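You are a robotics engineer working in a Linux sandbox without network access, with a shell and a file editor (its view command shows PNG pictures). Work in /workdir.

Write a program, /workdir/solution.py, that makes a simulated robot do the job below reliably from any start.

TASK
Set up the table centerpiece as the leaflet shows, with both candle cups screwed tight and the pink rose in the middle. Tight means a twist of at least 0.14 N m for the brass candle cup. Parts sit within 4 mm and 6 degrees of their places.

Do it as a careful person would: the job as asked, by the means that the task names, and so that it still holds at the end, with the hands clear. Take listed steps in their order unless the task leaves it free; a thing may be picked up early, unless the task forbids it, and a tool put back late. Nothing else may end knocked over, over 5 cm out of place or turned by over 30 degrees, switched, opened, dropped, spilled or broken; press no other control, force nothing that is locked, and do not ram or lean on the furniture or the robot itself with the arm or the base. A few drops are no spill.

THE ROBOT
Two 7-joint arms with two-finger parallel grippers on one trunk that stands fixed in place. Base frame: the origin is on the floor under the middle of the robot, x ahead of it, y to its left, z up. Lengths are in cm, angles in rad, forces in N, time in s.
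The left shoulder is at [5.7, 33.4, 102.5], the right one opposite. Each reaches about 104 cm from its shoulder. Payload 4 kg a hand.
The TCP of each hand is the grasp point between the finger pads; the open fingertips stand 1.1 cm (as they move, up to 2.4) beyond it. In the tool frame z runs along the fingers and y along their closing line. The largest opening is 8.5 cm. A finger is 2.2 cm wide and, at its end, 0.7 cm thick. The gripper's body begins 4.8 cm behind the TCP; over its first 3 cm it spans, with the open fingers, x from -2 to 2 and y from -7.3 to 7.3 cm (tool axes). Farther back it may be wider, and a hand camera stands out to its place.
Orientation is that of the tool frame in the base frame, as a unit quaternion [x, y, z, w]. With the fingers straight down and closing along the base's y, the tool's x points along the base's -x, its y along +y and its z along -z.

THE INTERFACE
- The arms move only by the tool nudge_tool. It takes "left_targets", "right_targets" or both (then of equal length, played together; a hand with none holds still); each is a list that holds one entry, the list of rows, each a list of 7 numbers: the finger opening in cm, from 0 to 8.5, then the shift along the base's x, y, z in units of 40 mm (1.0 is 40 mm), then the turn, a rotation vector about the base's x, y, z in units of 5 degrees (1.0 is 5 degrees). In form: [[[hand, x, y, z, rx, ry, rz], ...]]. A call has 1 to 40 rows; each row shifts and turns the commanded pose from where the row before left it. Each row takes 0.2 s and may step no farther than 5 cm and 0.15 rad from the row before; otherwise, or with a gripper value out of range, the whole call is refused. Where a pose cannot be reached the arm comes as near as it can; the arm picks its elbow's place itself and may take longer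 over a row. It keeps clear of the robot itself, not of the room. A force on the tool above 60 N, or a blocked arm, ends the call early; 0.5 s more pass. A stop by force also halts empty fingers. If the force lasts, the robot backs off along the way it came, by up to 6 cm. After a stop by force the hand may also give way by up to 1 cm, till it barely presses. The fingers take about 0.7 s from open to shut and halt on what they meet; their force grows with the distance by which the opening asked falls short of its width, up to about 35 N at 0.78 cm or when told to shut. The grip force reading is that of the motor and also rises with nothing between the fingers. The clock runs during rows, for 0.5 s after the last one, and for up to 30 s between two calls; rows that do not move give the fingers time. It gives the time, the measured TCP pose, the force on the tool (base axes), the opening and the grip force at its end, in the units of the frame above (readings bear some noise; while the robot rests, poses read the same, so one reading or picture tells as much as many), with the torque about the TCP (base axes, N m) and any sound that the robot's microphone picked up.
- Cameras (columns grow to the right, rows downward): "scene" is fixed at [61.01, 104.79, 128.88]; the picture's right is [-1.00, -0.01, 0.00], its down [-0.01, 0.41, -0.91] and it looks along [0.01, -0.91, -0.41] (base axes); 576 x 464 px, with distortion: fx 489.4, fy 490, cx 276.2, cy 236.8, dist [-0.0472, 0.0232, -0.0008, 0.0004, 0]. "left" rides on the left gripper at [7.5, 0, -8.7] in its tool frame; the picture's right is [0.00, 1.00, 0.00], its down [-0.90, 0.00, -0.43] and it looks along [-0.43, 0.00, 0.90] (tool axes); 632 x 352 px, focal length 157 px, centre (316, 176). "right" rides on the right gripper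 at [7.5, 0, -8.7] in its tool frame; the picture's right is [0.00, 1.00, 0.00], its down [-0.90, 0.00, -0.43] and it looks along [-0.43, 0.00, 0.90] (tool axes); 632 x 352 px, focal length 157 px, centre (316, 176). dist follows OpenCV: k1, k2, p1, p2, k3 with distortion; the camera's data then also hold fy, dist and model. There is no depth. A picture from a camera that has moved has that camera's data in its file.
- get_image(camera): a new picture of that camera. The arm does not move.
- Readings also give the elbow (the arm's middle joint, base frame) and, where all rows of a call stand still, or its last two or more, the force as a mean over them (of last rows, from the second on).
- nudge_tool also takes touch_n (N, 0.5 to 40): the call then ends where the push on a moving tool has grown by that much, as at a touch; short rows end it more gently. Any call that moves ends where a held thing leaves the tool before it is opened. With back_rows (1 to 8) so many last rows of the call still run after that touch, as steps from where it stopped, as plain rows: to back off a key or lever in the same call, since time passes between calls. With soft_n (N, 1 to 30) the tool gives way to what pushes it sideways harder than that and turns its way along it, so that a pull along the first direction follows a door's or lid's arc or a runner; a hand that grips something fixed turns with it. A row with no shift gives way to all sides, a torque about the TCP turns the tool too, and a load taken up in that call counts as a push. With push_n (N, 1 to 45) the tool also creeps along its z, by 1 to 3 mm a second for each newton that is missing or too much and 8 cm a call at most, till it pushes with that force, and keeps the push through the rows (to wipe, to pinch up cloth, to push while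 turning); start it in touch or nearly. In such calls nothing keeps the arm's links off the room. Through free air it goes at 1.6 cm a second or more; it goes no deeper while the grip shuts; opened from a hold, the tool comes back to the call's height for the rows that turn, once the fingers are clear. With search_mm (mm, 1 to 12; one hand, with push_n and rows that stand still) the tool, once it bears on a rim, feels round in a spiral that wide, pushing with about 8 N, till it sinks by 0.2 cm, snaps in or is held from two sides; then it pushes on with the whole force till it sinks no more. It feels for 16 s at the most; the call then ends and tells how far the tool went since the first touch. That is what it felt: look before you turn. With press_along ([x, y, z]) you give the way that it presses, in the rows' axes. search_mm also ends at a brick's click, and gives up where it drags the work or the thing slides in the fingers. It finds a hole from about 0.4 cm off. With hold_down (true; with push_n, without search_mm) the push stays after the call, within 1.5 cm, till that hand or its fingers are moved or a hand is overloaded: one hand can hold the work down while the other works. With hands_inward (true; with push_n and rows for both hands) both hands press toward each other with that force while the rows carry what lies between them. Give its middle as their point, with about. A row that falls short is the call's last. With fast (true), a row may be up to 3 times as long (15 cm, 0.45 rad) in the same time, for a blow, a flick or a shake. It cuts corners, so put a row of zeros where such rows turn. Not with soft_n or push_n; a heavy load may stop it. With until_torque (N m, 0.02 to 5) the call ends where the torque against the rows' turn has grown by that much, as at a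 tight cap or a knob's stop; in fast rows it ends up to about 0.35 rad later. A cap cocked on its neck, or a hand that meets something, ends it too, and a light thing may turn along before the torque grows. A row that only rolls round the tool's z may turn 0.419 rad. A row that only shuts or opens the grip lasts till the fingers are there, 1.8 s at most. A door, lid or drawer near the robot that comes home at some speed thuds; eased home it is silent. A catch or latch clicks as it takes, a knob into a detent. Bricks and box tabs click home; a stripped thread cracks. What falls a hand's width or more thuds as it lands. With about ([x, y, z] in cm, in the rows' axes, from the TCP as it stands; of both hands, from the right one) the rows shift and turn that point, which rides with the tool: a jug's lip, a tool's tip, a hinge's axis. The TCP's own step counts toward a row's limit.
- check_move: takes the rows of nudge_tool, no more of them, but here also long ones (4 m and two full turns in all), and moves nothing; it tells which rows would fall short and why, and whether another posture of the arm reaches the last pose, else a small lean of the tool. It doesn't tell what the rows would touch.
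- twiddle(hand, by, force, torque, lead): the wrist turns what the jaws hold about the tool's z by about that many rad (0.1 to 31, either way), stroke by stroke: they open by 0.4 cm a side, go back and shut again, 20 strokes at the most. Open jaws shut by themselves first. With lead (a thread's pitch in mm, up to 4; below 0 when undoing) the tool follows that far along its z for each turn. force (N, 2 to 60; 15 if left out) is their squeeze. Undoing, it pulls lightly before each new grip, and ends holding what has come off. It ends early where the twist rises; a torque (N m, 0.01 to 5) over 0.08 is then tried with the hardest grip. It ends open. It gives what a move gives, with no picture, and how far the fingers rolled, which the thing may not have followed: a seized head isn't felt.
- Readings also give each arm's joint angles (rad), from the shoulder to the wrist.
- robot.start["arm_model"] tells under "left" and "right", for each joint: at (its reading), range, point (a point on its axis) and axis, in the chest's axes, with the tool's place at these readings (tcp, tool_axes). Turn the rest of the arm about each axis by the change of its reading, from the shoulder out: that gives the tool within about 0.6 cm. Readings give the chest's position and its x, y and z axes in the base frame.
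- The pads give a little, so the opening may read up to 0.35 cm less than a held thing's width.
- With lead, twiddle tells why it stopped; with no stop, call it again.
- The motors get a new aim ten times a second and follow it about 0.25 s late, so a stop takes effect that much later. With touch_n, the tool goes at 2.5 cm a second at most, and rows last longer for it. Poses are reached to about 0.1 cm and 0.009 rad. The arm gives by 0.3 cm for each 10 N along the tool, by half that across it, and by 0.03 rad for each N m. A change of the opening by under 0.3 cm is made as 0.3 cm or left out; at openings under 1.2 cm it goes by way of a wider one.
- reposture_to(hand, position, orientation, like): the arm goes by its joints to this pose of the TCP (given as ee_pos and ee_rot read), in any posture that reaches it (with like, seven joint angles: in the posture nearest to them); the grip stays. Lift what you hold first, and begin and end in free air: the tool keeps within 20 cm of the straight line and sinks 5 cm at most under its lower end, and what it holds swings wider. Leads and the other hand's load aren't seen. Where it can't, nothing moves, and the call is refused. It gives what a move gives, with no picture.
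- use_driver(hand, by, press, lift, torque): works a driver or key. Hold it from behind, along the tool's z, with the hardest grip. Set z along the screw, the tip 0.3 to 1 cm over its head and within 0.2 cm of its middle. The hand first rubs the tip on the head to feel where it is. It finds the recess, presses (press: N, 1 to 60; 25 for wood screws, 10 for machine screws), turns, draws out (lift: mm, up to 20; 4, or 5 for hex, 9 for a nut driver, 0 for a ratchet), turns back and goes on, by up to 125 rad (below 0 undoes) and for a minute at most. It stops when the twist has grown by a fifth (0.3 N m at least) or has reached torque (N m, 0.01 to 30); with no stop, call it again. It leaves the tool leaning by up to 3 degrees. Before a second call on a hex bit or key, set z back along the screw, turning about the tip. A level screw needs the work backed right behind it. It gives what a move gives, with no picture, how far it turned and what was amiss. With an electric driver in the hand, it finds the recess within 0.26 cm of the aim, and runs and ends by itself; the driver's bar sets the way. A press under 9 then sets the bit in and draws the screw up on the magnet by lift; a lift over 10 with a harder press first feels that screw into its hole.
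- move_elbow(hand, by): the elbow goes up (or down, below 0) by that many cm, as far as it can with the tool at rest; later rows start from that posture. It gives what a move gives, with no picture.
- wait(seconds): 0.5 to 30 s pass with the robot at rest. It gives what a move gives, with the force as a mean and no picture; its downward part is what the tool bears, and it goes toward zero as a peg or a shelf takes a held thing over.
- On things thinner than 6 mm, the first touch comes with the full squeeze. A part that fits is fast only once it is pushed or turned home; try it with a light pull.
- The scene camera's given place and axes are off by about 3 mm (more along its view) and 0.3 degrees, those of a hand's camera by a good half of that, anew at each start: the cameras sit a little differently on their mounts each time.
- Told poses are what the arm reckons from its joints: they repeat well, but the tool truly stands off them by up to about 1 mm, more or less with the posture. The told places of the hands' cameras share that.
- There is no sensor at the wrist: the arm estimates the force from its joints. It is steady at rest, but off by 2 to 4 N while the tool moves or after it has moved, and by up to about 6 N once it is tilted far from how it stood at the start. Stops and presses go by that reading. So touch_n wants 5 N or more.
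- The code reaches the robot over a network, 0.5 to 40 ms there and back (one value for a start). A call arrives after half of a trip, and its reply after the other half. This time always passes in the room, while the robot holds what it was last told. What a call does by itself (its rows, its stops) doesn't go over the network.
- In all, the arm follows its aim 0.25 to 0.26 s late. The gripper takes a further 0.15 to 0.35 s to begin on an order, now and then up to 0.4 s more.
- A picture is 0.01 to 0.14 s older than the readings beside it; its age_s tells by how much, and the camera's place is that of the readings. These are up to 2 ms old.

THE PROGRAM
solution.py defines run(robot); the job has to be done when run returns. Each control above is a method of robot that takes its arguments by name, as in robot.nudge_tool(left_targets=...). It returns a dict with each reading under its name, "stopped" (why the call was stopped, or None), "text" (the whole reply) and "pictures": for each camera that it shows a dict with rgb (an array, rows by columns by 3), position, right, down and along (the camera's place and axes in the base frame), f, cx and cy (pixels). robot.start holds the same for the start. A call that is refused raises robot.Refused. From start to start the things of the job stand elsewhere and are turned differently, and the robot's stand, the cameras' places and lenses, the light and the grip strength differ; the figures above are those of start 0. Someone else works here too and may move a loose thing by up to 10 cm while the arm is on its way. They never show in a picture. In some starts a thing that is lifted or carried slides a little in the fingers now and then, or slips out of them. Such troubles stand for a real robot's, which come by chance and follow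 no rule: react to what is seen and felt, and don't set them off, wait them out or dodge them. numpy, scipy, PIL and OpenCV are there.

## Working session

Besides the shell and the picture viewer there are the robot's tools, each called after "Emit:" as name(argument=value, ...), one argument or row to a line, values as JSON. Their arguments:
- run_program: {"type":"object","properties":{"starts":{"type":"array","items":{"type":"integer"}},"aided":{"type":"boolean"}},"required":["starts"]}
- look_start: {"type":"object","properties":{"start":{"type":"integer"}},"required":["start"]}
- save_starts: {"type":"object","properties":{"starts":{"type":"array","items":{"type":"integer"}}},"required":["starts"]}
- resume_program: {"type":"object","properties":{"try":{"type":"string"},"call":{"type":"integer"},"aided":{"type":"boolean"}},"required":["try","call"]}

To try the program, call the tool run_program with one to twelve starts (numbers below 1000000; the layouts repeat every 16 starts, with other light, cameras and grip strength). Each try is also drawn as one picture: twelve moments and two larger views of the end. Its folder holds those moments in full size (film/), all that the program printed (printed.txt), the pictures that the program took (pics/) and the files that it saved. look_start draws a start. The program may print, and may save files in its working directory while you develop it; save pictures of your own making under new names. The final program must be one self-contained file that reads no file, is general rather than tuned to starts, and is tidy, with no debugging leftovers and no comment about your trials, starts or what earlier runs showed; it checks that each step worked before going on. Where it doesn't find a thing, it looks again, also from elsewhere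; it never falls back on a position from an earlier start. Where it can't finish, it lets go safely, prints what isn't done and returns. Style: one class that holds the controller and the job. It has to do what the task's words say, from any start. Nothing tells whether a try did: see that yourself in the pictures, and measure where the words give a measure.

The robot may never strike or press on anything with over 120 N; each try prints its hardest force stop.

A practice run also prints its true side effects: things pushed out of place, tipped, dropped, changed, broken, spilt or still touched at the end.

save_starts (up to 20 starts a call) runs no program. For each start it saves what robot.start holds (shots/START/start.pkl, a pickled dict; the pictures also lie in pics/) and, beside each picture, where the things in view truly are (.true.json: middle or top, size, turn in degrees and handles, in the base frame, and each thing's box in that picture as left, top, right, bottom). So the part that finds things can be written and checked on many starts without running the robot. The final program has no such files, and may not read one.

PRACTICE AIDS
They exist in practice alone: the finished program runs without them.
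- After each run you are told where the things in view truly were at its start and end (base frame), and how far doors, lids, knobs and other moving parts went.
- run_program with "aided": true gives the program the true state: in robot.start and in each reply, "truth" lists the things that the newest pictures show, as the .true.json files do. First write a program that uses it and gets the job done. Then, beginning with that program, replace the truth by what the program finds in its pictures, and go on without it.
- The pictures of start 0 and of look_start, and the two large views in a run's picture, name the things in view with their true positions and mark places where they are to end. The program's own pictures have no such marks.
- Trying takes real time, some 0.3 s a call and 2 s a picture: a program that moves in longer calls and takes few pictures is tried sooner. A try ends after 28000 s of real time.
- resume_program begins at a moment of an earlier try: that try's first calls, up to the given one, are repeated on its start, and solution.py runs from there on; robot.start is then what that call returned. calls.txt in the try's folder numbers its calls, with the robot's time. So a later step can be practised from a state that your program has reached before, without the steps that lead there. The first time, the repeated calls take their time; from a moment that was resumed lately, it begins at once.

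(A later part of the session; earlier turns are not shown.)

```bash
cd /workdir && sed -n 420,971p src/c_job.py | head -c 29000
```

```text
        pose, balls, found = forward(hand, joints)[7], self.tool_balls(hand), []
        for rise in (0, 5, 10, 16, 24):
            path = through([pose, raised(hand, pose, pose[Z, 3] + rise)])
            track = follow(hand, joints, path)
            if (tool_gaps(path[-1], balls, solids) > 4 and self.passable(path, balls, solids, 2.5)
                    and np.isfinite(self.strain(hand, track, path, solids))):
                found.append((rise, track[-1]))
        return found

    def swinging_way(self, route, solids):
        """Postures to swing through, from one above the hand to one above the start of a route, or None."""
        hand = route.hand
        pairs = sorted(itertools.product(self.ladder(hand, self.joints(hand), solids),
                                         self.ladder(hand, route.track[0], solids)),
                       key=lambda pair: pair[0][0] + pair[1][0])
        if not pairs:
            return None
        for spread in (0, 0.2, 0.4, 0.6, 0.9):
            chosen = np.arange(40 if spread else len(pairs)) % len(pairs)
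            starts, ends = (np.array([pairs[i][side][1] for i in chosen]) for side in (0, 1))
            middles = (starts + ends) / 2 + self.random.normal(0, spread, starts.shape)
            tracks = np.concatenate([np.linspace(starts, middles, 25, axis=1), np.linspace(middles, ends, 25, axis=1)], 1)
            paths = forward(hand, tracks)[7]
            gaps = tool_gaps(paths, self.tool_balls(hand), solids).min(-1)
            costs = self.strain(hand, tracks, paths, solids) + 0.05 * chosen + 3 * ramp(gaps, 9, 3.5)
            best = np.where(gaps > 3.5, costs, np.inf).argmin()
            if gaps[best] > 3.5 and np.isfinite(costs[best]):
                return [starts[best]] + [middles[best]] * bool(spread) + [ends[best]]
        return None

    def swing(self, hand, start, end):
        """Turns the joints evenly from one posture to another, in pieces small enough for the controller."""
        span, pose = np.abs(end - start).max(), forward(hand, end)[7]
        if span < 0.7:
            try:
                self.call("reposture_to", hand=hand, position=pose[:3, 3].tolist(), like=end.tolist(),
                          orientation=Rotation.from_matrix(pose[:3, :3]).as_quat().tolist())
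                if self.state["stopped"]:
                    raise RuntimeError(f"the {hand} arm was stopped: {self.state['stopped']}")
                return
            except self.robot.Refused:
                if span < 0.1:
                    raise
        self.swing(hand, start, (start + end) / 2)
        self.swing(hand, (start + end) / 2, end)

    def go(self, route):
        """Brings a hand to the start of a route if there is a clear way; tells whether there was one."""
        hand = route.hand
        solids = self.obstacles() + arm_solids(OTHER[hand], self.joints(OTHER[hand]))
        keys = self.straight_way(route, solids)
        if not keys:
            postures = self.swinging_way(route, solids)
            if not postures:
                return False
            self.move(hand, [forward(hand, postures[0])[7]])
            for start, end in zip(postures, postures[1:]):
                self.swing(hand, start, end)
        self.move(hand, keys or [route.path[0]])
        return True

    def travel(self, route):
        """Brings a hand to the start of a route, if need be by way of an easy posture high over the table."""
        easy = self.hovering(route.hand, look_pose(50, 24 * SIDE[route.hand], 0, 25, 42))
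        if not (self.go(route) or (self.go(easy) and self.go(route))):
            raise RuntimeError(f"the {route.hand} arm has no clear way")

    def rest(self, hand):
        """Takes a hand out of the way, and first the other one if that bars it."""
        route = self.hovering(hand, shift(z=6 * self.holds(hand)) @ REST[hand])
        if length(self.tcp(hand)[:3, 3] - route.path[0, :3, 3]) > 1 and not self.go(route):
            self.go(self.hovering(OTHER[hand], shift(z=6 * self.holds(OTHER[hand])) @ REST[OTHER[hand]]))
            self.travel(route)

    # ------------------------------------------------------------ looking

    def view(self, camera):
        picture = self.robot.get_image(camera=camera)["pictures"][camera]
        balls = [arm_balls(hand, self.joints(hand), hand_balls(self.state[hand + "_width"])) for hand in HANDS]
        return make_view(camera, picture, np.concatenate(balls), self.corrections[camera])

    def tour(self):
        """Pictures of the whole table from both hands; each later tour stands a little elsewhere and lower."""
        views = []
        aside = (0, 0) if not self.surveys else 4 * np.array([np.cos(2.4 * self.surveys), np.sin(2.4 * self.surveys)])
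        for hand in ("right", "left"):
            self.rest(OTHER[hand])
            for x, y, azimuth, lean in SURVEY[hand]:
                heights = np.array([25, 28, 31, 36, 42] if self.surveys else [31, 31])
                poses = np.array([look_pose(x + aside[0], y + aside[1], azimuth, lean, height) for height in heights])
                solids = self.around(hand)
                gaps = clearance(carried(poses, self.tool_balls(hand)), solids)
                routes = self.routes(hand, [poses, poses], np.zeros(len(poses), int), 8.5, solids,
                                     np.where(gaps > 3, heights / 10, np.inf))
                if routes:
                    self.travel(routes[0])
                    self.call("wait", seconds=0.5)
                    views.append(self.view(hand))
        self.rest("left")
        self.surveys += 1
        return views + [self.view("scene")]

    @staticmethod
    def slack(thing, spread=1.0):
        """How far a thing at rest may be off: boards and upright parts only slide, others may also tilt."""
        if thing.kind not in PARTS:
            return thing.pose, np.array([spread, spread, 0.02, 1e-4, 1e-4, spread / 15])
        middle, head = middle_of(thing), thing.pose @ shift(z=ROSE_HEAD)
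        if abs(thing.pose[Z, Z]) < 0.995:
            if thing.kind == "rose" and head[Z, 3] < TABLE + HEAD_RADIUS + 0.2:
                return shift(*head[:3, 3]), spread * np.array([1, 1, 0.005, 0.1, 0.1, 0.1])
            return middle, spread * np.array([1, 1, 1, 0.1, 0.1, 1e-4])
        tilt = 0.02 if thing.kind == "rose" else 0.003
        return middle, np.array([spread, spread, 0.03, tilt, tilt, 1e-4])

    def stand(self, part):
        """Gives an upright part, or the head of a lying rose, the height of what it rests on."""
        head = (part.pose @ shift(z=ROSE_HEAD))[:3, 3]
        if part.pose[Z, Z] > 0.995:
            step, ground = STEPS[part.kind], np.append(part.pose[:2, 3], TABLE + 1)
            sunk = [distance(solids_of(board)[0], ground) < 0 for board in self.furnishings[:3]]
            seated = any(length(local(self.base.pose, ground)[:2] - [spot, 0]) < 1.3 for spot in step.places)
            in_rack = {"rose": 0.6, "cup": BOARD}.get(part.kind, 1.2)
            part.pose[Z, 3] = TABLE + (step.home if seated else BOARD if sunk[0] else in_rack * any(sunk))
        elif part.pose[Z, Z] < -0.995:
            part.pose[Z, 3] = TABLE + PARTS[part.kind].drums[-1][2]
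        elif part.kind == "rose" and head[Z] < TABLE + HEAD_RADIUS + 1.3:
            head[Z] = TABLE + HEAD_RADIUS
            part.pose = along(head, head - middle_of(part)[:3, 3]) @ shift(z=-ROSE_HEAD)

    def find_boards(self, views):
        """Finds the furnishings; of a board's known place and a new one, that which fits the edges better wins."""
        found = find_furnishings(views)
        if self.furnishings:
            if found[0].pose[:3, X] @ self.base.pose[:3, X] < 0:
                found[0].pose = found[0].pose @ turn(Z, np.pi)
            boards, others = self.furnishings[:3] + found[:3], [p for p in self.occluders() if p[0].kind not in BOARDS]
            for board in boards:
                refine([board], views, others, [self.slack(board, 2)], (6, 4, 3, 2))
            boards.sort(key=lambda board: -board.support)
            racks = [board for board in boards if board.kind == "rack"]
            second = next(rack for rack in racks if length(rack.pose[:3, 3] - racks[0].pose[:3, 3]) > 14)
            found = [next(board for board in boards if board.kind == "base"), racks[0], second,
                     max(found[3], self.furnishings[3], key=lambda leaflet: min(leaflet.score, 0.4))]
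        if min(thing.score for thing in found) < 0.25:
            raise RuntimeError("the base, a rack or the leaflet is not in sight")
        self.furnishings = found

    def survey(self):
        """Looks the table over and finds all things anew; tells whether every part is accounted for."""
        views = self.tour()
        self.find_boards(views)
        self.loose, boards = [], self.furnishings[:3]
        spreads = {camera: spread / (3 if self.calibrated else 1) for camera, spread in MOUNT_SPREADS.items()}
        refine(boards, views, [pair for pair in self.occluders() if pair[0].kind not in PARTS],
               [self.slack(board, 2) for board in boards], (6, 4, 3, 2, 2), spreads)
        self.table = find_table(views, [solids_of(board)[0] for board in boards])
        for (kind, spot), part in self.mounted.items():
            part.pose = self.place_of(kind, spot)
        for kind, spot in reversed(list(self.mounted)):
            if (HOLDS.get(kind), spot) not in self.mounted and not self.sits(kind, spot, views):
                del self.mounted[kind, spot]
        for kind, step in STEPS.items():
            wanted = len(step.places) - sum(thing.kind == kind for thing in self.standing())
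            wanted -= self.held is not None and self.held.part.kind == kind
            self.loose += self.find(kind, wanted, views) if wanted else []
        corrections = refine(boards + self.loose, views, self.occluders(),
                             [self.slack(thing) for thing in boards + self.loose], (3, 2, 2), spreads)
        if not self.calibrated:
            self.corrections, self.calibrated = corrections, True
        count = len(self.loose) + len(self.mounted) + (self.held is not None)
        return count == sum(len(step.places) for step in STEPS.values())

    def find(self, kind, wanted, views):
        """Up to a number of loose parts of one kind that the pictures bear out."""
        solids = [solid for thing, solid in self.occluders() if thing.kind not in PARTS or thing.kind == kind]
        found = []
        for part in find_parts(views, kind, wanted + 1, solids + [block(shift(z=-0.6) @ self.table.pose, self.table.half)]):
            self.stand(part)
            refine([part], views, self.occluders(), [self.slack(part)], (4, 3, 2, 2))
            if len(found) < wanted:
                self.orient(part, views)
            twin = any(distance(solids_of(other)[0], middle_of(part)[:3, 3]) < 0.7 for other in found)
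            if part.score > 0.3 and part.support > 0.35 and part.score + part.support > 0.9 and not twin:
                part.pink = kind == "rose" and seen_share(views, "pink", head_points(part.pose)) > 0.25
                found.append(part)
        return sorted(found, key=lambda part: -part.score)[:wanted]

    def orient(self, part, views):
        """Settles which way round a fallen part lies."""
        middle = middle_of(part)
        if part.kind == "cup" and part.support < 0.7:
            tips = grid(AZIMUTHS[::2], np.radians([48, 114, 180]), [0])
            starts = middle @ turn(Z, tips[:, 0]) @ turn(Y, tips[:, 1]) @ np.linalg.inv(middle) @ part.pose
            slack = (middle, np.array([1, 1, 1, 0.1, 0.1, 0.1]))
            refine_from(part, [part.pose, *starts], views, self.occluders(), slack)
        elif part.kind == "rose" and part.support < 0.6:
            other = Record(kind="rose", pose=middle @ turn(Y, np.pi) @ np.linalg.inv(middle) @ part.pose)
            self.stand(other)
            refine([other], views, self.occluders(), [self.slack(other)], (4, 3, 2, 2))
            if other.matched > part.matched and other.support > part.support:
                part.pose, part.support = other.pose, other.support
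        elif part.kind in ("tube", "candle") and part.pose[Z, Z] < 0.9:
            reverse = part.pose @ shift(z=PARTS[part.kind].drums[0][2]) @ turn(Y, np.pi)
            if part.kind == "candle":
                slides = shift(z=np.arange(-3, 3.1, 1.5))
                refine_from(part, [*part.pose @ slides, *reverse @ slides], views, self.occluders(), self.slack(part))
            elif end_shade(views, reverse) > end_shade(views, part.pose):
                part.pose = reverse

    def sits(self, kind, spot, views):
        """Whether the pictures show a mounted part in its seat; a rose that leans too far counts as loose again."""
        part, home = self.mounted[kind, spot], self.place_of(kind, spot)
        views, solids = [copy(view) for view in views], self.occluders(self.mounted.get(("tube", spot)))
        rim, spreads = shift(z=STEPS[kind].entry - STEPS[kind].home), np.array([0.5, 0.5, 0.2, 0.1, 0.1, 1e-4])
        leans = spin(ring(0.075, 0, 6)) if kind == "rose" else np.eye(4)[None]
        refine_from(part, home @ leans, views, solids, (home @ rim, spreads))
        refine([part, copy(self.base)], views, solids, [(part.pose @ rim, spreads), self.slack(self.base, 0.1)],
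               (2, 2, 2), dict.fromkeys(MOUNT_SPREADS, DRIFT))
        offset = np.linalg.inv(home @ rim) @ part.pose @ rim
        lean = np.degrees(np.arccos(min(offset[Z, Z], 1)))
        seated = part.support > 0.25 and length(offset[:3, 3]) < 1.0 and lean < 10
        if seated and kind == "rose" and lean > MOST_LEAN and len(self.bad_leans[spot]) < MOST_RESETS:
            self.bad_leans[spot].append(unit(part.pose[:3, Z] * [1, 1, 0]))
            self.loose.append(self.mounted.pop((kind, spot)))
        else:
            part.pose, part.lean = home, lean
        return seated

    def sight(self, part, hand):
        """Corrects where a loose part lies on the table, from a hand's close picture and the scene's."""
        before = part.pose
        slack = (shift(*middle_of(part)[:3, 3]), np.array([0.3, 0.3, 0.03, 0.002, 0.002, 0.03]))
        refine([part], [self.view(hand), self.view("scene")], self.occluders(), [slack], (6, 4, 3, 2))
        if part.support < 0.35:
            part.pose = before
            raise RuntimeError(f"the {part.kind} is no longer where it was")

    def watch(self, route):
        """Sends the free hand to where its camera sees a held part and its place from the side; tells if it did."""
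        hand = OTHER[route.hand]
        kind = self.held.part.kind
        target = route.target[:3, 3] + [0, 0, STEPS[kind].entry - STEPS[kind].home + 4]
        options = grid(AZIMUTHS, np.radians([45, 60, 75]), (15, 21, 28, 38))
        poses = shift(*target) @ aim(options[:, 0], options[:, 1]) @ shift(z=-options[:, 2])
        lenses = place(poses, np.array([[7.5, 0, -8.7]]))
        sight = target + (lenses - target) * np.linspace(0.1, 0.9, 24)[:, None]
        tool = carried(shift(z=-4) @ route.path[0], hand_balls(self.state[route.hand + "_width"]))
        hidden = (length(sight[:, :, None] - tool[:, :3]) < tool[:, 3] + 0.5).any((1, 2))
        for thing, solid in self.occluders():
            hidden |= distance(solid, sight).min(-1) < 0.3
        sideways = np.abs(unit(lenses[:, 0] - target) @ route.path[0, :3, Y])
        solids = self.obstacles() + [solid for joints in route.track[::5] for solid in arm_solids(route.hand, joints)]
        found = self.routes(hand, [poses, poses], np.arange(len(poses)) // 12, self.opening[hand], solids,
                            options[:, 2] / 10 + 3 * (1 - sideways) + 4 * hidden, margin=5)
        return any(self.go(post) for post in sorted(found.values(), key=lambda post: post.cost))

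    def gauge(self, cameras, with_base=False):
        """Measures how the held part sits in the fingers; tells whether its foot is not where it was thought to be."""
        hand, part = self.held.hand, self.held.part
        views = [self.view(camera) for camera in cameras]
        spreads = {camera: DRIFT for camera in cameras if camera != hand}
        pads, assumed = self.tcp(hand) @ shift(z=1.3), part.pose
        slack = (pads, IN_FINGERS)
        slacks = [slack, self.slack(self.base, 0.1 if with_base else 0.005)]
        refine([part, self.base], views, self.occluders(), slacks, (8, 6, 4, 3, 2, 2), spreads)
        if self.base.support < 0.3:
            raise RuntimeError("the base is no longer where it was")

        def retry(starts):
            held = np.linalg.inv(starts)[:, Z] @ pads[:, 3] < PARTS[part.kind].drums[0][2] + 0.3
            refine_from(part, [part.pose, *starts[held]], views, self.occluders(), slack)

        if part.support < 0.5:
            slides = grid((-1.5, 0), (-0.8, 0, 0.8), np.radians(np.arange(-21, 22, 7)))
            moves = pads @ shift(z=slides[:, 1]) @ turn(Y, slides[:, 2]) @ np.linalg.inv(pads)
            retry(moves @ assumed @ shift(z=slides[:, 0]))
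        # A slide along the part shows only at its ends, so that several are tried.
        retry(part.pose @ shift(z=np.arange(-4, 0, 0.8)))
        ends = place(np.linalg.inv(assumed) @ part.pose, grid([0], [0], (0, PARTS[part.kind].drums[-1][2])))
        # The fingers' own centring is truer than the pictures, but for a slide along the part or a clear tilt.
        if length(ends[:, :2]).max() < STEPS[part.kind].play:
            part.pose = assumed @ shift(z=ends[0, Z])
        self.held.hold = np.linalg.inv(self.tcp(hand)) @ part.pose
        return length(part.pose[:2, 3] - assumed[:2, 3]) > 0.2 or abs(ends[0, Z]) > 0.4

    def tube_offset(self, spot, cameras):
        """Measures a held rose and the tube round it in the same pictures; gives how far aside to set its foot."""
        hand, rose = self.held.hand, self.held.part
        home, views = self.place_of("tube", spot), [self.view(camera) for camera in cameras]
        tube = Record(kind="tube", pose=home)
        slacks = [(self.tcp(hand) @ shift(z=1.3), IN_FINGERS / 4), (home, np.array([0.3, 0.3, 0.05, 2e-3, 2e-3, 1e-4]))]
        refine([rose, tube], views, self.occluders(self.mounted["tube", spot]), slacks, (3, 2, 2),
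               {camera: DRIFT for camera in cameras if camera != hand})
        self.held.hold = np.linalg.inv(self.tcp(hand)) @ rose.pose
        # Where a rose leant too far the last time, its foot stood too far the other way.
        return (tube.pose[:3, 3] - home[:3, 3]) * [1, 1, 0] + 0.1 * sum(self.bad_leans[spot][-1:])

    # ------------------------------------------------------------ the steps of the job

    def prepare(self, route):
        """Brings an empty hand to the start of a route, opened as that needs, with the other one out of the way."""
        self.rest(OTHER[route.hand])
        if abs(self.opening[route.hand] - route.opening) > 0.1:
            self.grip(route.hand, route.opening)
        self.travel(route)

    def pick(self, plan):
        route, part = plan.pick, plan.part
        hand, step = route.hand, STEPS[part.kind]
        self.prepare(route)
        tool = np.linalg.inv(part.pose) @ route.keys[2]
        self.sight(part, hand)
        self.move(hand, [part.pose @ tool @ shift(z=-6)], stride=2)
        self.sight(part, hand)
        grasp = part.pose @ tool
        self.move(hand, [grasp @ shift(z=-4.5)], stride=1)
        if self.move(hand, [grasp], stride=0.5, touch_n=9) and length(self.tcp(hand)[:3, 3] - grasp[:3, 3]) > 0.3:
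            self.move(hand, [grasp @ shift(z=-6)], stride=1.5)
            raise RuntimeError(f"the fingers met something on their way to the {part.kind}")
        self.grip(hand, 0)
        if not step.widths[0] < self.state[hand + "_width"] < step.widths[1]:
            self.grip(hand, step.opening)
            self.move(hand, [grasp @ shift(z=-6)], stride=1.5)
            raise RuntimeError(f"the fingers did not close on the {part.kind}")
        self.loose = [other for other in self.loose if other is not part]
        # The jaws have centred the part between them.
        hold = np.linalg.inv(self.tcp(hand)) @ part.pose
        axis = hold[:3, Z] * [1, 0, 1]
        hold[:3, :3] = spin(np.cross(hold[:3, Z], unit(axis)))[:3, :3] @ hold[:3, :3]
        hold[:3, 3] = (np.linalg.inv(self.tcp(hand)) @ grasp @ np.linalg.inv(tool))[:3, 3] * [1, 0, 1]
        self.held = Record(hand=hand, part=part, hold=hold, failures=0, aside=plan.set.spot is None)
        self.move(hand, [shift(z=4) @ self.tcp(hand)], stride=0.8)
        self.move(hand, [shift(z=9) @ grasp], stride=1.5)

    def shove(self, kind):
        """Pushes a fallen part that no hand can take a little way into the open."""
        routes = [route for part in self.loose if part.kind == kind and abs(part.pose[Z, Z]) < 0.9
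                  for route in self.shove_routes(part)]
        if not routes:
            raise RuntimeError(f"no {kind} can be brought to its place")
        route = min(routes, key=lambda route: route.cost)
        self.prepare(route)
        if not self.move(route.hand, [route.keys[1]], stride=0.5, touch_n=7):
            self.move(route.hand, [route.keys[2]], stride=0.3, touch_n=7)
        self.move(route.hand, [shift(z=7) @ self.tcp(route.hand)], stride=1)

    def route_for_held(self, wish=None):
        """The best route for the held part as it sits now: to the base, or else to a bare patch of the table."""
        hand, part = self.held.hand, self.held.part
        tool = np.linalg.inv(self.held.hold)
        arcs = (180, 120, 90, 60, 30) if part.kind == "cup" else (0,)
        ways = [Record(tool=tool, arc=np.radians(arc), cost=120 / max(arc, 1)) for arc in arcs]
        spots = [] if self.held.aside or self.held.failures > 1 else self.open_spots(part)
        wished = [] if wish is None else [(wish.target if wish.spot is None else self.place_of(part.kind, wish.spot),
                                           wish.spot)]
        patches = (self.free_places(part, *rest) for rest in RESTS[part.kind])
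        for targets in itertools.chain([wished, [(self.place_of(part.kind, spot), spot) for spot in spots]], patches):
            found = [(route.cost + ways[group].cost, route) for target, spot in targets
                     for group, route in self.set_routes(hand, part.kind, ways, target, spot).items()]
            if found:
                return min(found, key=lambda pair: pair[0])[1]
        raise RuntimeError(f"there is no place within reach for the held {part.kind}")

    def tool_over(self, target, like):
        """The tool pose, close to another, that puts the held part in a target pose whatever its own turn."""
        pose = like @ self.held.hold
        tilt = np.cross(pose[:3, Z], target[:3, Z])
        pose = spin(unit(tilt) * np.arctan2(length(tilt), pose[:3, Z] @ target[:3, Z])) @ pose
        pose[:3, 3] = target[:3, 3]
        return pose @ np.linalg.inv(self.held.hold)

    def let_go(self, hand, part):
        self.held = None
        self.grip(hand, STEPS[part.kind].opening)
        back = self.tcp(hand) @ shift(z=-6)
        self.move(hand, [back], stride=1.2)
        self.move(hand, [shift(z=5) @ back])

    def put_aside(self, route):
        hand, part = self.held.hand, self.held.part
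        self.travel(route)
        self.move(hand, [self.tool_over(shift(z=2) @ route.target, route.keys[1])], stride=1, touch_n=8)
        self.move(hand, [self.tool_over(shift(z=-0.05) @ route.target, route.keys[1])], stride=0.2, touch_n=5)
        self.let_go(hand, part)
        self.loose.append(part)

    def insert(self, route, cameras):
        """Lowers the held part into its seat, trying round about where it lands on the rim."""
        hand, part = self.held.hand, self.held.part
        kind, step = part.kind, STEPS[part.kind]
        ahead = unit(route.keys[1][:3, Z] * [1, 1, 0])

        def over(height, aside=(0, 0, 0), lean=0.0):
            seat = shift(*aside) @ self.base.pose @ shift(route.spot, 0, height)
            return self.tool_over(along(seat[:3, 3], np.tan(np.radians(lean)) * ahead + [0, 0, 1]), route.keys[1])

        self.gauge(cameras, with_base=True)
        self.move(hand, [over(step.entry + 3)], stride=1, touch_n=9)
        for aside in [np.zeros(3), np.zeros(3), *ring(step.miss, 0, 6)[[0, 3, 1, 4, 2, 5]]]:
            for _ in range(3):
                self.move(hand, [over(step.entry + 1.2, aside)], stride=0.6, touch_n=9)
                if not self.gauge(cameras):
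                    break
            if kind == "cup":
                # The drop onto the thread is too small to be seen, so the stud's top is felt first, beside the bore.
                beside = 0.75 * unit(route.keys[1][:3, Y] * [1, 1, 0])
                self.move(hand, [over(step.entry + 0.7, beside), over(step.entry - 1, beside)], stride=0.15, touch_n=9)
                error = part.pose[Z, 3] - self.base.pose[Z, 3] - step.entry
                self.held.hold = np.linalg.inv(self.tcp(hand)) @ shift(z=-error) @ part.pose
                self.move(hand, [over(step.entry + 0.5, beside)], stride=0.4)
            self.move(hand, [over(step.entry + 0.5, aside)], stride=0.4, touch_n=9)
            if kind != "rose":
                self.move(hand, [over(step.home - 0.6, aside)], stride=0.15, touch_n=9 if kind == "cup" else 7)
            else:
                depth = step.home + self.short_of_home(kind, np.linalg.inv(self.held.hold))
                if not self.move(hand, [over(step.entry - 1, aside), over(depth + 1.5)], stride=0.3, touch_n=6):
                    # A rose that topples onto the rim kicks its foot aside, so it is leant toward the rim beforehand.
                    foot = self.tube_offset(route.spot, cameras) + 0.05 * ahead
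                    self.move(hand, [over(depth + 0.7, foot, SET_LEAN)], stride=0.2, touch_n=6)
                    self.move(hand, [over(depth + 0.1, foot, SET_LEAN)], stride=0.1, touch_n=6)
            height = part.pose[Z, 3] - self.base.pose[Z, 3]
            if height < step.sunk:
                return
            self.move(hand, [shift(z=step.entry + 2 - height) @ self.tcp(hand)], stride=0.5)
        self.held.failures += 1
        self.move(hand, [over(step.entry + 6)], stride=1)
        raise RuntimeError(f"the {kind} does not go into its place")

    def mount(self, route):
        hand, part = self.held.hand, self.held.part
        self.travel(route)
        cameras = [hand, "scene"] + ([OTHER[hand]] if self.watch(route) else [])
        self.insert(route, cameras)
        self.held, self.mounted[part.kind, route.spot] = None, part
        part.turns, part.done = 0.0, part.kind != "cup"
        try:
            if not part.done:
                self.screw(hand, part, route.arc)
        finally:
            self.let_go(hand, part)
        if not self.sits(part.kind, route.spot, [self.view(camera) for camera in cameras]):
            raise RuntimeError(f"the {part.kind} was not seen in its place")

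    def screw(self, hand, cup, arc):
        """Turns a cup down its stud stroke by stroke, till it resists ever harder twists at the thread's end."""
        start, axis, first = self.tcp(hand), cup.pose[:3, 3], cup.turns

        def angle():
            change = self.tcp(hand)[:3, :3] @ start[:3, :3].T
            return arc / 2 + wrap(np.arctan2(change[X, Y], change[X, X]) - arc / 2)

        def stroke(end, **guards):
            begin = angle()
            angles = np.linspace(begin, end, int(abs(end - begin) / 0.105) + 2)[1:]
            turns = cup.turns + (angles - begin).clip(0) / (2 * np.pi)
            drop = THREAD_DEPTH * (ramp(turns, 0, THREAD_TURNS) - ramp(first, 0, THREAD_TURNS))
            poses = shift(*axis) @ shift(z=-drop) @ turn(Z, -angles) @ shift(*-axis) @ start
            stopped = self.move(hand, poses, sweep=0.14, **guards)
            cup.turns += max(angle() - begin, 0) / (2 * np.pi)
            return stopped

        stops = 0
        for _ in range(int(4 * np.pi * THREAD_TURNS / arc) + 30):
            seating = cup.turns + (arc - angle()) / (2 * np.pi) > THREAD_TURNS - 0.1
            stops = stops + 1 if stroke(arc, until_torque=TIGHT + 0.05 * stops if seating else 0.6) else 0
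            # A cup at the thread's end may also slip in the fingers, at a twist that is tight all the same.
            if stops >= (3 if cup.turns > THREAD_TURNS - 0.1 else 6) or cup.turns > THREAD_TURNS + 1.5:
                cup.done = True
                return
            if angle() > arc - 0.15:
                self.grip(hand, STEPS["cup"].opening - 0.6)
                stroke(0)
                self.grip(hand, 0)
        raise RuntimeError("the cup does not turn down its stud")

    def tighten(self, spot):
        """Takes a new hold of a cup that sits on its stud, and goes on screwing it down."""
        cup, ways = self.mounted["cup", spot], grasps("cup")
        found = [(route.cost + ways[group].cost, ro
```

```bash
cd /workdir && sed -n 420,971p src/c_job.py | tail -c +29001
```

```text
ute) for hand in HANDS
                 for group, route in self.set_routes(hand, "cup", ways, cup.pose, spot, [cup]).items()]
        if not found:
            raise RuntimeError("the cup on its stud is out of reach")
        route = min(found, key=lambda pair: pair[0])[1]
        self.prepare(route)
        self.move(route.hand, [route.keys[1]], stride=0.5, touch_n=9)
        try:
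            self.grip(route.hand, 0)
            self.screw(route.hand, cup, route.arc)
        finally:
            self.let_go(route.hand, cup)

    def missing(self):
        """The places that are not done yet, in the leaflet's order."""
        done = [key for key, part in self.mounted.items() if part.done]
        return [(kind, spot) for kind, step in STEPS.items() for spot in step.places if (kind, spot) not in done]

    def advance(self):
        """Moves one part; tells whether that has gone to its place on the base."""
        wish = None
        if not self.held:
            kind, spot = self.missing()[0]
            if (kind, spot) in self.mounted:
                self.tighten(spot)
                return True
            plan = self.choose(kind)
            if not plan:
                self.shove(kind)
                return False
            self.pick(plan)
            wish = plan.set
        self.rest(OTHER[self.held.hand])
        route = self.route_for_held(wish)
        (self.put_aside if route.spot is None else self.mount)(route)
        return route.spot is not None

    def give_up(self):
        """Sets down what a hand still holds on a bare patch of the table, and draws both hands back."""
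        for _ in range(3):
            with suppress(RuntimeError, self.robot.Refused):
                if self.held:
                    self.held.aside = True
                    self.put_aside(self.route_for_held())
        for hand in HANDS:
            with suppress(RuntimeError, self.robot.Refused):
                self.rest(hand)
        left = ", ".join(f"the {kind} at {spot:+.1f} cm" for kind, spot in self.missing())
        print(f"Not done, counted from the middle of the base: {left or 'the last check'}.")
        if self.held:
            print(f"The {self.held.hand} hand still holds a {self.held.part.kind}, for want of a safe place for it.")

    def work(self):
        """Mounts part after part, and looks the table over at first, after each detour or setback, and at the end."""
        setbacks, known = 0, False
        while setbacks < MOST_SETBACKS and self.streak < MOST_IN_A_ROW:
            try:
                if not known and not self.survey():
                    self.survey()
                if not self.missing():
                    print("The centerpiece is set up.")
                    return
                if self.advance():
                    known, self.streak = bool(self.missing()), 0
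                    continue
            except (RuntimeError, self.robot.Refused) as trouble:
                print(f"Setback: {trouble}.")
            setbacks, known, self.streak = setbacks + 1, False, self.streak + 1
        self.give_up()


def run(robot):
    Centerpiece(robot).work()
```

```bash
cd /workdir && cat src/b_vision.py
```

```text
# ---------------------------------------------------------------- pictures

TABLE = 74.0


def pose_of(state, hand):
    pose = shift(*state[hand + "_ee_pos"])
    pose[:3, :3] = Rotation.from_quat(state[hand + "_ee_rot"]).as_matrix()
    return pose


def balance(rgb, usable):
    """The picture scaled so that the pale grey of the table top reads (1, 1, 1)."""
    pixels = rgb[::3, ::3][usable[::3, ::3]] + 1
    pixels = pixels[pixels[:, 1] >= np.percentile(pixels[:, 1], 40)]
    chroma = np.log(pixels[:, ::2] / pixels[:, 1:2])
    middle = np.zeros(2)
    for radius in (0.25, 0.15, 0.08):
        spread = length(chroma - middle)
        grey = spread <= max(radius, np.percentile(spread, 3))
        middle = np.median(chroma[grey], 0)
    return rgb / np.median(pixels[grey], 0).astype(np.float32)


def make_view(camera, picture, robot_balls, correction):
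    """A pinhole picture with its camera's told pose and a mask of what the robot doesn't hide."""
    lens = np.array([[picture["f"], 0, picture["cx"] - 0.5],
                     [0, picture.get("fy", picture["f"]), picture["cy"] - 0.5], [0, 0, 1]])
    rgb = np.asarray(picture["rgb"], np.float32)
    height, width = rgb.shape[:2]
    if picture.get("dist") is not None:
        maps = cv2.initUndistortRectifyMap(lens, np.asarray(picture["dist"], float), None, lens,
                                           (width, height), cv2.CV_32FC1)
        rgb = cv2.remap(rgb, *maps, cv2.INTER_CUBIC, borderMode=cv2.BORDER_REPLICATE).clip(0, 255)
    told = shift(*picture["position"])
    told[:3, :3] = Rotation.from_matrix(np.stack([picture[k] for k in ("right", "down", "along")], 1)).as_matrix()
    told = told @ correction
    balls = robot_balls[length(robot_balls[:, :3] - told[:3, 3]) > robot_balls[:, 3] + 0.5]
    view = Record(camera=camera, told=told, pose=told, lens=lens, size=(width, height), balls=balls, maps={})
    free = ~behind_robot(view, told[:3, 3] + 90 * unit(pixel_rays(view)))
    view.free = cv2.resize(free.astype(np.uint8), view.size, interpolation=cv2.INTER_NEAREST) > 0
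    view.colour = balance(rgb, view.free)
    return view


def pixel_rays(view):
    """The rays of unit depth through every fourth pixel, in base axes."""
    rows, columns = np.mgrid[1.5:view.size[1]:4, 1.5:view.size[0]:4]
    return np.stack([columns, rows, np.ones_like(rows)], -1) @ np.linalg.inv(view.lens).T @ view.pose[:3, :3].T


def behind_robot(view, points):
    rays, centres = points - view.pose[:3, 3], view.balls[:, :3] - view.pose[:3, 3]
    nearest = unit(rays) @ centres.T
    aside = length(centres) ** 2 - nearest ** 2
    return ((nearest > 0) & (nearest < length(rays)[..., None]) & (aside < (view.balls[:, 3] + 0.1) ** 2)).any(-1)


def project(view, points):
    rays = local(view.pose, points) @ view.lens.T
    return rays[..., :2] / np.maximum(rays[..., 2:], 0.1)


def sample(image, pixels):
    pixels = pixels.astype(np.float32)
    return cv2.remap(image, pixels[..., 0], pixels[..., 1], cv2.INTER_LINEAR, borderMode=cv2.BORDER_REPLICATE)


# Each colour's hue and how far it may be off (degrees), and the least strength at which it counts in full.
COLOURS = {"brass": (-73, 13, 0.7), "glass": (-158, 26, 0.13), "wax": (6, 17, 0.7), "stem": (-115, 40, 0.22),
           "pink": (27, 22, 0.35), "wood": (-47, 30, 0.3)}


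def ramp(value, low, high):
    return np.clip((value - low) / (high - low), 0, 1)


def likeness(colour, name):
    """How much balanced pixels look like a named colour, from 0 to 1."""
    if name == "dark":
        return -np.log(colour.max(-1) + 0.1)
    logs = np.log(colour + 0.04)
    red, blue = logs[..., 0] - logs[..., 1], logs[..., 2] - logs[..., 1]
    if name == "grey":
        return ramp(np.hypot(red, blue), 0.25, 0.1)
    hue, spread, strength = COLOURS[name]
    off = np.abs(wrap(np.arctan2(blue, red) - np.radians(hue))) / np.radians(spread)
    return ramp(off, 1, 0.6) * ramp(np.hypot(red, blue), strength / 2, strength)


def evidence(view, name):
    """A map of where a picture shows a colour, or the fine grey pattern of white petals."""
    if name not in view.maps:
        smooth, square = cv2.GaussianBlur(view.colour, (0, 0), 0.6), np.ones((3, 3))
        if name == "petals":
            spread = cv2.morphologyEx(np.log(smooth[..., 1] + 0.1), cv2.MORPH_GRADIENT, square)
            found = np.maximum(ramp(spread, 0.06, 0.2), ramp(smooth[..., 1], 0.7, 0.5)) * ramp(smooth[..., 1], 0.2, 0.4)
            found = np.maximum(found * likeness(smooth, "grey"), likeness(smooth, "pink"))
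        else:
            found = likeness(smooth, name)
        if name == "stem":
            # From afar a stem is a thin dark line that has lost most of its green.
            logs, disc = np.log(smooth + 0.04), cv2.getStructuringElement(cv2.MORPH_ELLIPSE, (7, 7))
            darker = cv2.morphologyEx(logs[..., 0], cv2.MORPH_BLACKHAT, disc)
            greener = cv2.morphologyEx(cv2.blur(logs[..., 0] - logs[..., 1], (2, 2)), cv2.MORPH_BLACKHAT, disc)
            found = np.maximum(found, ramp(darker, 0.12, 0.3) * (0.45 + 0.55 * ramp(greener, 0.012, 0.04)))
        view.maps[name] = found.astype(np.float32)
    return view.maps[name]


# ---------------------------------------------------------------- searching the space over the table

CELL = 0.5
ROOM = np.array([[18.0, -42.0, TABLE - 3.75], [116.0, 68.0, TABLE + 20.0]])


def sight_depth(view, blocks):
    """How far each pixel sees before the robot or one of some blocks is in the way."""
    rays = pixel_rays(view)
    depth = np.full(rays.shape[:2], 500.0)
    for solid in blocks:
        ways, start = rays @ solid.pose[:3, :3] + 1e-9, local(solid.pose, view.pose[:3, 3])
        ends = np.stack([(-solid.half - start) / ways, (solid.half - start) / ways])
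        enter, leave = ends.min(0).max(-1), ends.max(0).min(-1)
        depth = np.where((0 < enter) & (enter < leave), np.minimum(depth, enter), depth)
    return cv2.resize(depth, view.size, interpolation=cv2.INTER_NEAREST) * view.free


def vote(views, name, blocks=(), room=ROOM):
    """For each cell of the room, the share of the pictures that see it and show a colour there."""
    nx, ny, nz = ((room[1] - room[0]) / CELL).astype(int) + 1
    total, count = np.zeros((2, nz, ny, nx), np.float32)
    for view in views:
        found = cv2.dilate(evidence(view, name), np.ones((3, 3))) if name == "stem" else evidence(view, name)
        image = np.dstack([found, sight_depth(view, blocks)]).astype(np.float32)
        matrix = view.lens @ (np.linalg.inv(view.pose) @ shift(*room[0]))[:3] * [CELL, CELL, CELL, 1]
        depths = np.add.outer(np.arange(ny) * matrix[2, 1], np.arange(nx) * matrix[2, 0]).astype(np.float32)
        for k in range(nz):
            plane = np.stack([matrix[:, 0], matrix[:, 1], matrix[:, 2] * k + matrix[:, 3]], 1)
            layer = cv2.warpPerspective(image, plane, (nx, ny), flags=cv2.INTER_NEAREST | cv2.WARP_INVERSE_MAP)
            depth = depths + np.float32(plane[2, 2])
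            seen = (depth > 3) & (depth < layer[..., 1])
            total[k] += layer[..., 0] * seen
            count[k] += seen
    return Record(origin=room[0], share=(total / (count + 1.5)).T)


def share_at(votes, points):
    cells = np.moveaxis((points - votes.origin) / CELL, -1, 0)
    return ndimage.map_coordinates(votes.share, cells, order=1, mode="grid-constant")


def best_places(votes, inside, outside, count):
    """Poses on the table at which the inside points of a template have votes and the outside points none."""
    margin = 60
    share = np.pad(np.moveaxis(votes.share, Z, 0), ((0, 0), (margin, margin), (margin, margin)), "edge")
    nx, ny = votes.share.shape[:2]
    yaws = np.radians(np.arange(-90, 270, 3))
    scores = np.zeros((len(yaws), nx, ny), np.float32)
    for score, yaw in zip(scores, yaws):
        for points, sign in ((inside, 1), (outside, -1)):
            cells = np.round((place(turn(Z, yaw), points) + [0, 0, TABLE - votes.origin[Z]]) / CELL).astype(int)
            for i, j, k in cells + [margin, margin, 0]:
                score += share[k, i:i + nx, j:j + ny] * (sign / len(points))
    found = []
    for _ in range(count):
        k, i, j = np.unravel_index(scores.argmax(), scores.shape)
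        found.append((shift(*votes.origin[:2] + CELL * np.array([i, j]), TABLE) @ turn(Z, yaws[k]), scores[k, i, j]))
        scores[:, max(i - 30, 0):i + 30, max(j - 30, 0):j + 30] = -1
    return found


def fill(votes, solid, margin, share=0.0):
    reach = length(solid.half) + margin
    low = np.maximum((solid.pose[:3, 3] - reach - votes.origin) / CELL, 0).astype(int)
    high = np.maximum((solid.pose[:3, 3] + reach - votes.origin) / CELL + 2, 0).astype(int)
    part = votes.share[low[X]:high[X], low[Y]:high[Y], low[Z]:high[Z]]
    centres = votes.origin + CELL * (np.moveaxis(np.indices(part.shape), 0, -1) + low)
    part[distance(solid, centres) < margin] = share


def best_rod(votes, size, girth, lying):
    """The middle, the direction and the mean share of the straight piece with the most votes."""
    cells = np.argwhere(votes.share > max(0.15, 0.4 * votes.share.max()))
    if not len(cells):
        return None, None, 0.0
    seeds = votes.origin + CELL * cells[np.argsort(-votes.share[tuple(cells.T)])[:3000]]
    seeds = seeds[::len(seeds) // 600 + 1]
    axes = [np.array([0.0, 0.0, 1.0])]
    if lying:
        axes += [aim(*np.radians([heading, lean]))[:3, Z] for heading in range(0, 180, 6) for lean in range(55, 126, 7)]
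    axes = np.array(axes)

    def score(middles, directions):
        steps = np.linspace(-size / 2, size / 2, 11)[:, None]
        points = middles[:, None, None] + directions[None, :, None] * steps
        if girth:
            points = (points[..., ::5, None, :] + ring(girth, 0, 8)).reshape(points.shape[:2] + (-1, 3))
        return share_at(votes, points).mean(-1)

    scores = score(seeds, axes)
    scores[seeds[:, Z] > TABLE + 7, 1:] = 0
    seed, axis = np.unravel_index(scores.argmax(), scores.shape)
    near = np.array(list(itertools.product((-0.5, -0.25, 0, 0.25, 0.5), repeat=3)))
    middles = (seeds[seed] + near + np.arange(-3, 3.1, 0.5)[:, None, None] * axes[axis]).reshape(-1, 3)
    directions = unit(axes[axis] + 0.12 * near[::3]) if axis else axes[:1]
    scores = score(middles, directions)
    middle, direction = np.unravel_index(scores.argmax(), scores.shape)
    return middles[middle], directions[direction], scores.max()


# ---------------------------------------------------------------- the things and their shapes


def ring(radius, height, count=20):
    angles = np.arange(count) * 2 * np.pi / count
    return np.stack([radius * np.cos(angles), radius * np.sin(angles), np.full(count, height)], -1)


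def lathe(*profile):
    return np.concatenate([ring(radius, height) for radius, height in profile])


def grid(xs, ys, zs):
    return np.array(list(itertools.product(xs, ys, zs)), float)


BOARD = 3.6
BOARDS = {"base": (19.0, 4.25), "rack": (14.0, 3.5)}
HOLES, STUDS = (-7.0, 0.0, 7.0), (-15.5, 15.5)
LEAFLET_SHEET = shift(0, -9.6, 0) @ turn(X, np.radians(-27))

# Convex pieces whose outlines show in a picture, each with its colour.
OUTLINES = {
    "base": [("wood", grid((-19, 19), (-4.25, 4.25), (0, BOARD)))]
    + [("dark", ring(1.2, BOARD) + [x, 0, 0]) for x in HOLES],
    "rack": [("wood", grid((-14, 14), (-3.5, 3.5), (0, BOARD)))],
    "cup": [("brass", lathe((1.1, 0), (1.1, 1.2))), ("brass", lathe((2.5, 1.2), (2.5, 1.4))),
            ("brass", lathe((1.5, 1.4), (1.5, 3.7))), ("dark", ring(1.17, 3.7))],
    "tube": [("glass", lathe((1.05, 0), (1.05, 8.8)))],
    "candle": [("wax", lathe((1.04, 0.05), (0.98, 6), (0.9, 10), (0.79, 13.6), (0.18, 15.05)))],
    "rose": [("stem", lathe((0.25, 0.08), (0.25, 14.4))),
             ("petals", lathe((0.6, 14.7), (1.5, 15.25), (1.93, 15.95), (1.98, 16.65), (1.2, 17.45)))],
}

# For each kind of part: how many there are, its colour, the stretch of its axis that shows that colour,
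# and the drums (radius, from, to) that cover it.
PARTS = {
    "cup": Record(count=2, colour="brass", shows=(1.0, 3.0), drums=((1.5, 0, 3.7), (2.5, 1.1, 1.35))),
    "tube": Record(count=3, colour="glass", shows=(0.5, 8.5), drums=((1.1, 0, 8.8),)),
    "candle": Record(count=2, colour="wax", shows=(2.5, 14.5), drums=((1.05, 0, 15.3),)),
    "rose": Record(count=3, colour="stem", shows=(1.0, 14.5), drums=((0.3, 0, 14.6), (2.1, 14.6, 17.6))),
}
ROSE_HEAD, HEAD_RADIUS = 16.1, 1.97
# How each kind of part can rest on the table: how far it is tipped (degrees), and the height of its foot.
RESTS = {"cup": ((0, 0), (48, 0.85), (114, 2.85)), "tube": ((0, 0), (90, 1.05)), "candle": ((0, 0), (90, 1.05)),
         "rose": ((83.5, 0.3),)}


def middle_of(part):
    return part.pose @ shift(z=np.mean(PARTS[part.kind].shows))


def solids_of(thing):
    if thing.kind in PARTS:
        return [drum(thing.pose, *size) for size in PARTS[thing.kind].drums]
    if thing.kind == "leaflet":
        return [block(thing.pose @ LEAFLET_SHEET @ shift(0, 0.2, 15), (21.8, 1.0, 15.5)),
                block(thing.pose @ shift(0, 6, 10), (21.8, 4.5, 10)), block(thing.pose @ shift(z=1), (21.8, 9.6, 1))]
    return [block(thing.pose @ shift(z=BOARD / 2), (*BOARDS[thing.kind], BOARD / 2))]


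def find_furnishings(views):
    """The base, the two racks and the leaflet, roughly, each with a score."""
    votes, found = vote(views, "wood"), []
    for kind, count in (("base", 1), ("rack", 2)):
        long, wide = BOARDS[kind]
        inside = grid(np.linspace(0.8 - long, long - 0.8, 8), (0.8 - wide, wide - 0.8), [BOARD - 0.3])
        outside = np.concatenate([grid(np.linspace(-long, long, 6), (-wide - 1.2, wide + 1.2), [BOARD + 0.3]),
                                  grid((-long - 1.2, long + 1.2), (-2, 0, 2), [BOARD + 0.3])])
        for pose, score in best_places(votes, inside, outside, count):
            found.append(Record(kind=kind, pose=pose, score=score))
            fill(votes, solids_of(found[-1])[0], 0.5)
    # The drawings of the wooden base on the leaflet, each from one end to the other, across and up the sheet.
    drawings = [((-19, 19.9), (-11.3, 18.8)), ((-9.3, 19.1), (-1.3, 18)), ((0.6, 19.1), (8.5, 18)),
                ((-8.5, 5.7), (3.3, 4)), ((6.3, 8), (18.8, 8)), ((6.3, 5.8), (18.8, 5.8))]
    printed = np.concatenate([np.linspace((a[0], 0, a[1]), (b[0], 0, b[1]), 4) for a, b in drawings])
    blank = np.concatenate([printed[:12] - [0, 0, 2.8], printed[12:16] - [0, 0, 2.6], printed[16:20] + [0, 0, 2.5]])
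    pose, score = best_places(votes, place(LEAFLET_SHEET, printed), place(LEAFLET_SHEET, blank), 1)[0]
    return found + [Record(kind="leaflet", pose=pose, score=score)]


def find_table(views, boards):
    """The table top as a block, from the corner that it turns toward the robot."""
    votes = vote(views, "grey", boards, np.array([[10.0, -45.0, TABLE], [80.0, 45.0, TABLE]]))
    for board in boards:
        fill(votes, board, 0.5, 0.8)
    inside, outside = (grid(np.arange(2, 29, 2), side * np.array([0.4, 0.9, 1.5]), [0]) for side in (1, -1))
    corner, _ = best_places(votes, *(np.vstack([edge, edge[:, [Y, X, Z]]]) for edge in (inside, outside)), 1)[0]
    return block(corner @ shift(59.5, 59.5, -2.5), (60, 60, 2.5))


def seen_share(views, name, points):
    """The mean evidence for a colour at some points, over the pictures that show them."""
    total, count = 0.0, 0
    for view in views:
        pixels = project(view, points)
        shown = in_picture(view, pixels) & ~behind_robot(view, points)
        total += sample(evidence(view, name), pixels[None])[0] @ shown
        count += shown.sum()
    return total / (count + 1)


def in_picture(view, pixels, margin=2):
    return ((pixels > margin) & (pixels < np.array(view.size) - 1 - margin)).all(-1)


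def head_points(pose):
    return place(pose, np.concatenate([ring(1.3, ROSE_HEAD + 0.5, 8), ring(0.9, ROSE_HEAD - 0.5, 6)]))


def end_shade(views, pose):
    """How dark the foot of a tube looks; its closed end is darker than its mouth."""
    return seen_share(views, "dark", place(pose, lathe((0.9, 0.15), (0.5, 0.4), (0.9, 0.6))))


def find_parts(views, kind, count, solids):
    """The likeliest places of parts of one kind outside the given solids, roughly, each with a score."""
    part, found = PARTS[kind], []
    votes = vote(views, part.colour, [solid for solid in solids if len(solid.half) == 3])
    for solid in solids:
        fill(votes, solid, 0.3)
    for _ in range(count):
        middle, axis, score = best_rod(votes, np.ptp(part.shows), 1.5 * (kind == "cup"), kind != "cup")
        if middle is None:
            break
        poses = [along(middle - way * np.mean(part.shows), way) for way in (axis, -axis)]
        if kind == "rose":
            poses.sort(key=lambda pose: -seen_share(views, "petals", head_points(pose)) - 0.1 * np.tanh(10 * pose[Z, Z]))
        found.append(Record(kind=kind, pose=poses[0], score=score))
        fill(votes, drum(poses[0], part.drums[0][0], -2.5, part.drums[-1][2] + 1), 2.1)
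    return found


# ---------------------------------------------------------------- fitting outlines to edges


def contour(view, thing):
    """Points on a thing's outline in a picture, with their outward normals and their pieces' colours."""
    hulls = []
    for colour, corners in OUTLINES[thing.kind]:
        corners = place(thing.pose, corners)
        facing = colour != "dark" or unit(view.pose[:3, 3] - corners[0]) @ thing.pose[:3, Z] > 0.6
        if facing and local(view.pose, corners)[:, Z].min() > 1.5:
            corners = corners[cv2.convexHull(project(view, corners).astype(np.float32), returnPoints=False)[:, 0]]
            corners = np.concatenate([corners, corners[:1]])
            pixels = project(view, corners)
            sides = np.diff(pixels, axis=0)
            hulls.append((colour, corners, pixels, unit(sides[:, ::-1] * [1, -1])))
    for colour, corners, pixels, normals in hulls:
        run = np.concatenate([[0], np.cumsum(length(np.diff(corners, axis=0)))])
        count = int(np.clip(length(np.diff(pixels, axis=0)).sum() / 2, 8, 120))
        spots = (np.arange(count) + 0.5) * run[-1] / count
        points = np.stack([np.interp(spots, run, column) for column in corners.T], -1)
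        outer = np.ones(count, bool)
        for other_colour, _, other_pixels, other_normals in hulls:
            if other_colour == colour and other_pixels is not pixels:
                outer &= ((project(view, points)[:, None] - other_pixels[:-1]) * other_normals).sum(-1).max(-1) > 0.7
        yield colour, points[outer], normals[np.searchsorted(run, spots) - 1][outer]


def edges(view, thing, solids, reach):
    """For each visible outline point: the point, its normal, the pixels from it to the edge, and a weight."""
    found = [np.zeros((0, 7))]
    for colour, points, normals in contour(view, thing):
        pixels = project(view, points)
        shown = in_picture(view, pixels, 4) & ~behind_robot(view, points)
        sight = points[:, None] + unit(view.pose[:3, 3] - points)[:, None] * np.geomspace(0.5, 16, 12)[:, None]
        for solid in solids:
            if length(solid.pose[:3, 3] - thing.pose[:3, 3]) < length(solid.half) + 30:
                shown &= distance(solid, sight).min(-1) > 0
        if not shown.any():
            continue
        points, normals, pixels = points[shown], normals[shown], pixels[shown]
        steps = np.arange(-reach - 3, reach + 3.1, 0.5)
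        line = pixels[:, None] + normals[:, None] * steps[:, None]
        colours, like = sample(view.colour, line), sample(evidence(view, colour), line)
        change = length(colours[:, 7:-5] - colours[:, 5:-7])
        gate = np.maximum(like[:, 2:-10], like[:, 4:-8]) - np.minimum(like[:, 9:-3], like[:, 12:])
        if colour == "stem":
            change *= colours[:, 7:-5, 0] > colours[:, 5:-7, 0]
        if colour == "glass":
            # Seen along its axis, glass shows no tint, so that any edge has to do.
            steep = np.abs(unit(view.pose[:3, 3] - points) @ thing.pose[:3, Z])
            gate = np.maximum(gate, 0.5 * ramp(steep, 0.75, 0.9)[:, None])
        steps = steps[6:-6]
        peak = (change * ramp(gate, 0.1, 0.6) / (1 + (steps / reach) ** 2)).argmax(-1)[:, None]
        top = np.take_along_axis(change, peak, 1)
        around = np.maximum(change - 0.5 * top, 0) * (np.abs(steps - steps[peak]) < 1.6) + 1e-9 * (steps == steps[peak])
        weights = ramp(np.take_along_axis(gate, peak, 1), 0.1, 0.5) * ramp(top, 0.02, 0.08)
        lit = (colours.max((1, 2)) > 0.42) | (weights[:, 0] > 0.2)
        found.append(np.column_stack([points, normals, around @ steps / around.sum(-1), weights])[lit])
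    return np.concatenate(found)


def nudged(pose, change):
    return pose @ shift(*change[:3]) @ spin(change[3:])


def refine(things, views, solids, slacks, reaches=(5, 3, 2, 2), mounts=None):
    """Moves things till their outlines lie on the pictures' edges, and notes how much of each outline does.

    A slack is (frame, six spreads): how far that thing may shift along and turn about that frame's axes.
    With mounts (camera: six spreads) the cameras' places are corrected too, and the corrections returned.
    """
    cameras = list(mounts or {})
    spreads = np.concatenate([spread for _, spread in slacks] + [mounts[camera] for camera in cameras])
    changes = np.zeros((len(things) + len(cameras), 6))
    for view in views:
        if view.camera in cameras:
            changes[len(things) + cameras.index(view.camera)] = np.concatenate(
                difference(np.eye(4), np.linalg.inv(view.told) @ view.pose))
    holds = [np.linalg.inv(frame) @ thing.pose for thing, (frame, _) in zip(things, slacks)]
    for reach in reaches:
        normal, pull = np.diag(1 / spreads ** 2), -changes.ravel() / spreads ** 2
        for i, thing in enumerate(things):
            others = [solid for owner, solid in solids if owner is not thing]
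            thing.matched = thing.shown = 0.0
            for view in views:
                found = edges(view, thing, others, reach)
                points, offsets = found[:, :3], found[:, 5]
                rays = local(view.pose, points)
                across = found[:, 3:5] * np.diag(view.lens)[:2] / rays[:, 2:]
                slope = np.column_stack([across, -(across * rays[:, :2]).sum(-1) / rays[:, Z]]) @ view.pose[:3, :3].T
                movers = [(i, nudged(slacks[i][0], changes[i]), 1)]
                if view.camera in cameras:
                    movers.append((len(things) + cameras.index(view.camera), view.pose, -1))
                rates = np.zeros((len(points), len(changes), 6))
                for k, frame, sign in movers:
                    rates[:, k] = sign * np.hstack([slope @ frame[:3, :3],
                                                    np.cross(points - frame[:3, 3], slope) @ frame[:3, :3]])
                rates = rates.reshape(len(points), changes.size)
                weights = 0.5 * found[:, 6] / (1 + (offsets / (0.4 * reach)) ** 2) ** 2
                normal += rates.T @ (weights[:, None] * rates)
                pull += rates.T @ (weights * offsets)
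                thing.matched += found[:, 6] @ (np.abs(offsets) < 1.2)
                thing.shown += len(points)
        changes += np.linalg.solve(normal, pull).reshape(-1, 6)
        doubts = np.sqrt(np.diag(np.linalg.inv(normal))).reshape(-1, 6)
        for thing, (frame, _), hold, change, doubt in zip(things, slacks, holds, changes, doubts):
            thing.pose, thing.doubt = nudged(frame, change) @ hold, doubt
            thing.support = thing.matched / max(thing.shown, 1)
        corrections = {camera: nudged(np.eye(4), change) for camera, change in zip(cameras, changes[len(things):])}
        for view in views:
            if view.camera in corrections:
                view.pose = view.told @ corrections[view.camera]
    return corrections


def refine_from(thing, starts, views, solids, slack):
    """Refines a thing from each of several poses, and keeps the result that lies on the most edges."""
    results = []
    for thing.pose in starts:
        refine([thing], views, solids, [slack], (6, 4, 3, 2))
        results.append((thing.matched, thing.support, thing.pose))
    thing.matched, thing.support, thing.pose = max(results, key=lambda result: result[0])
```

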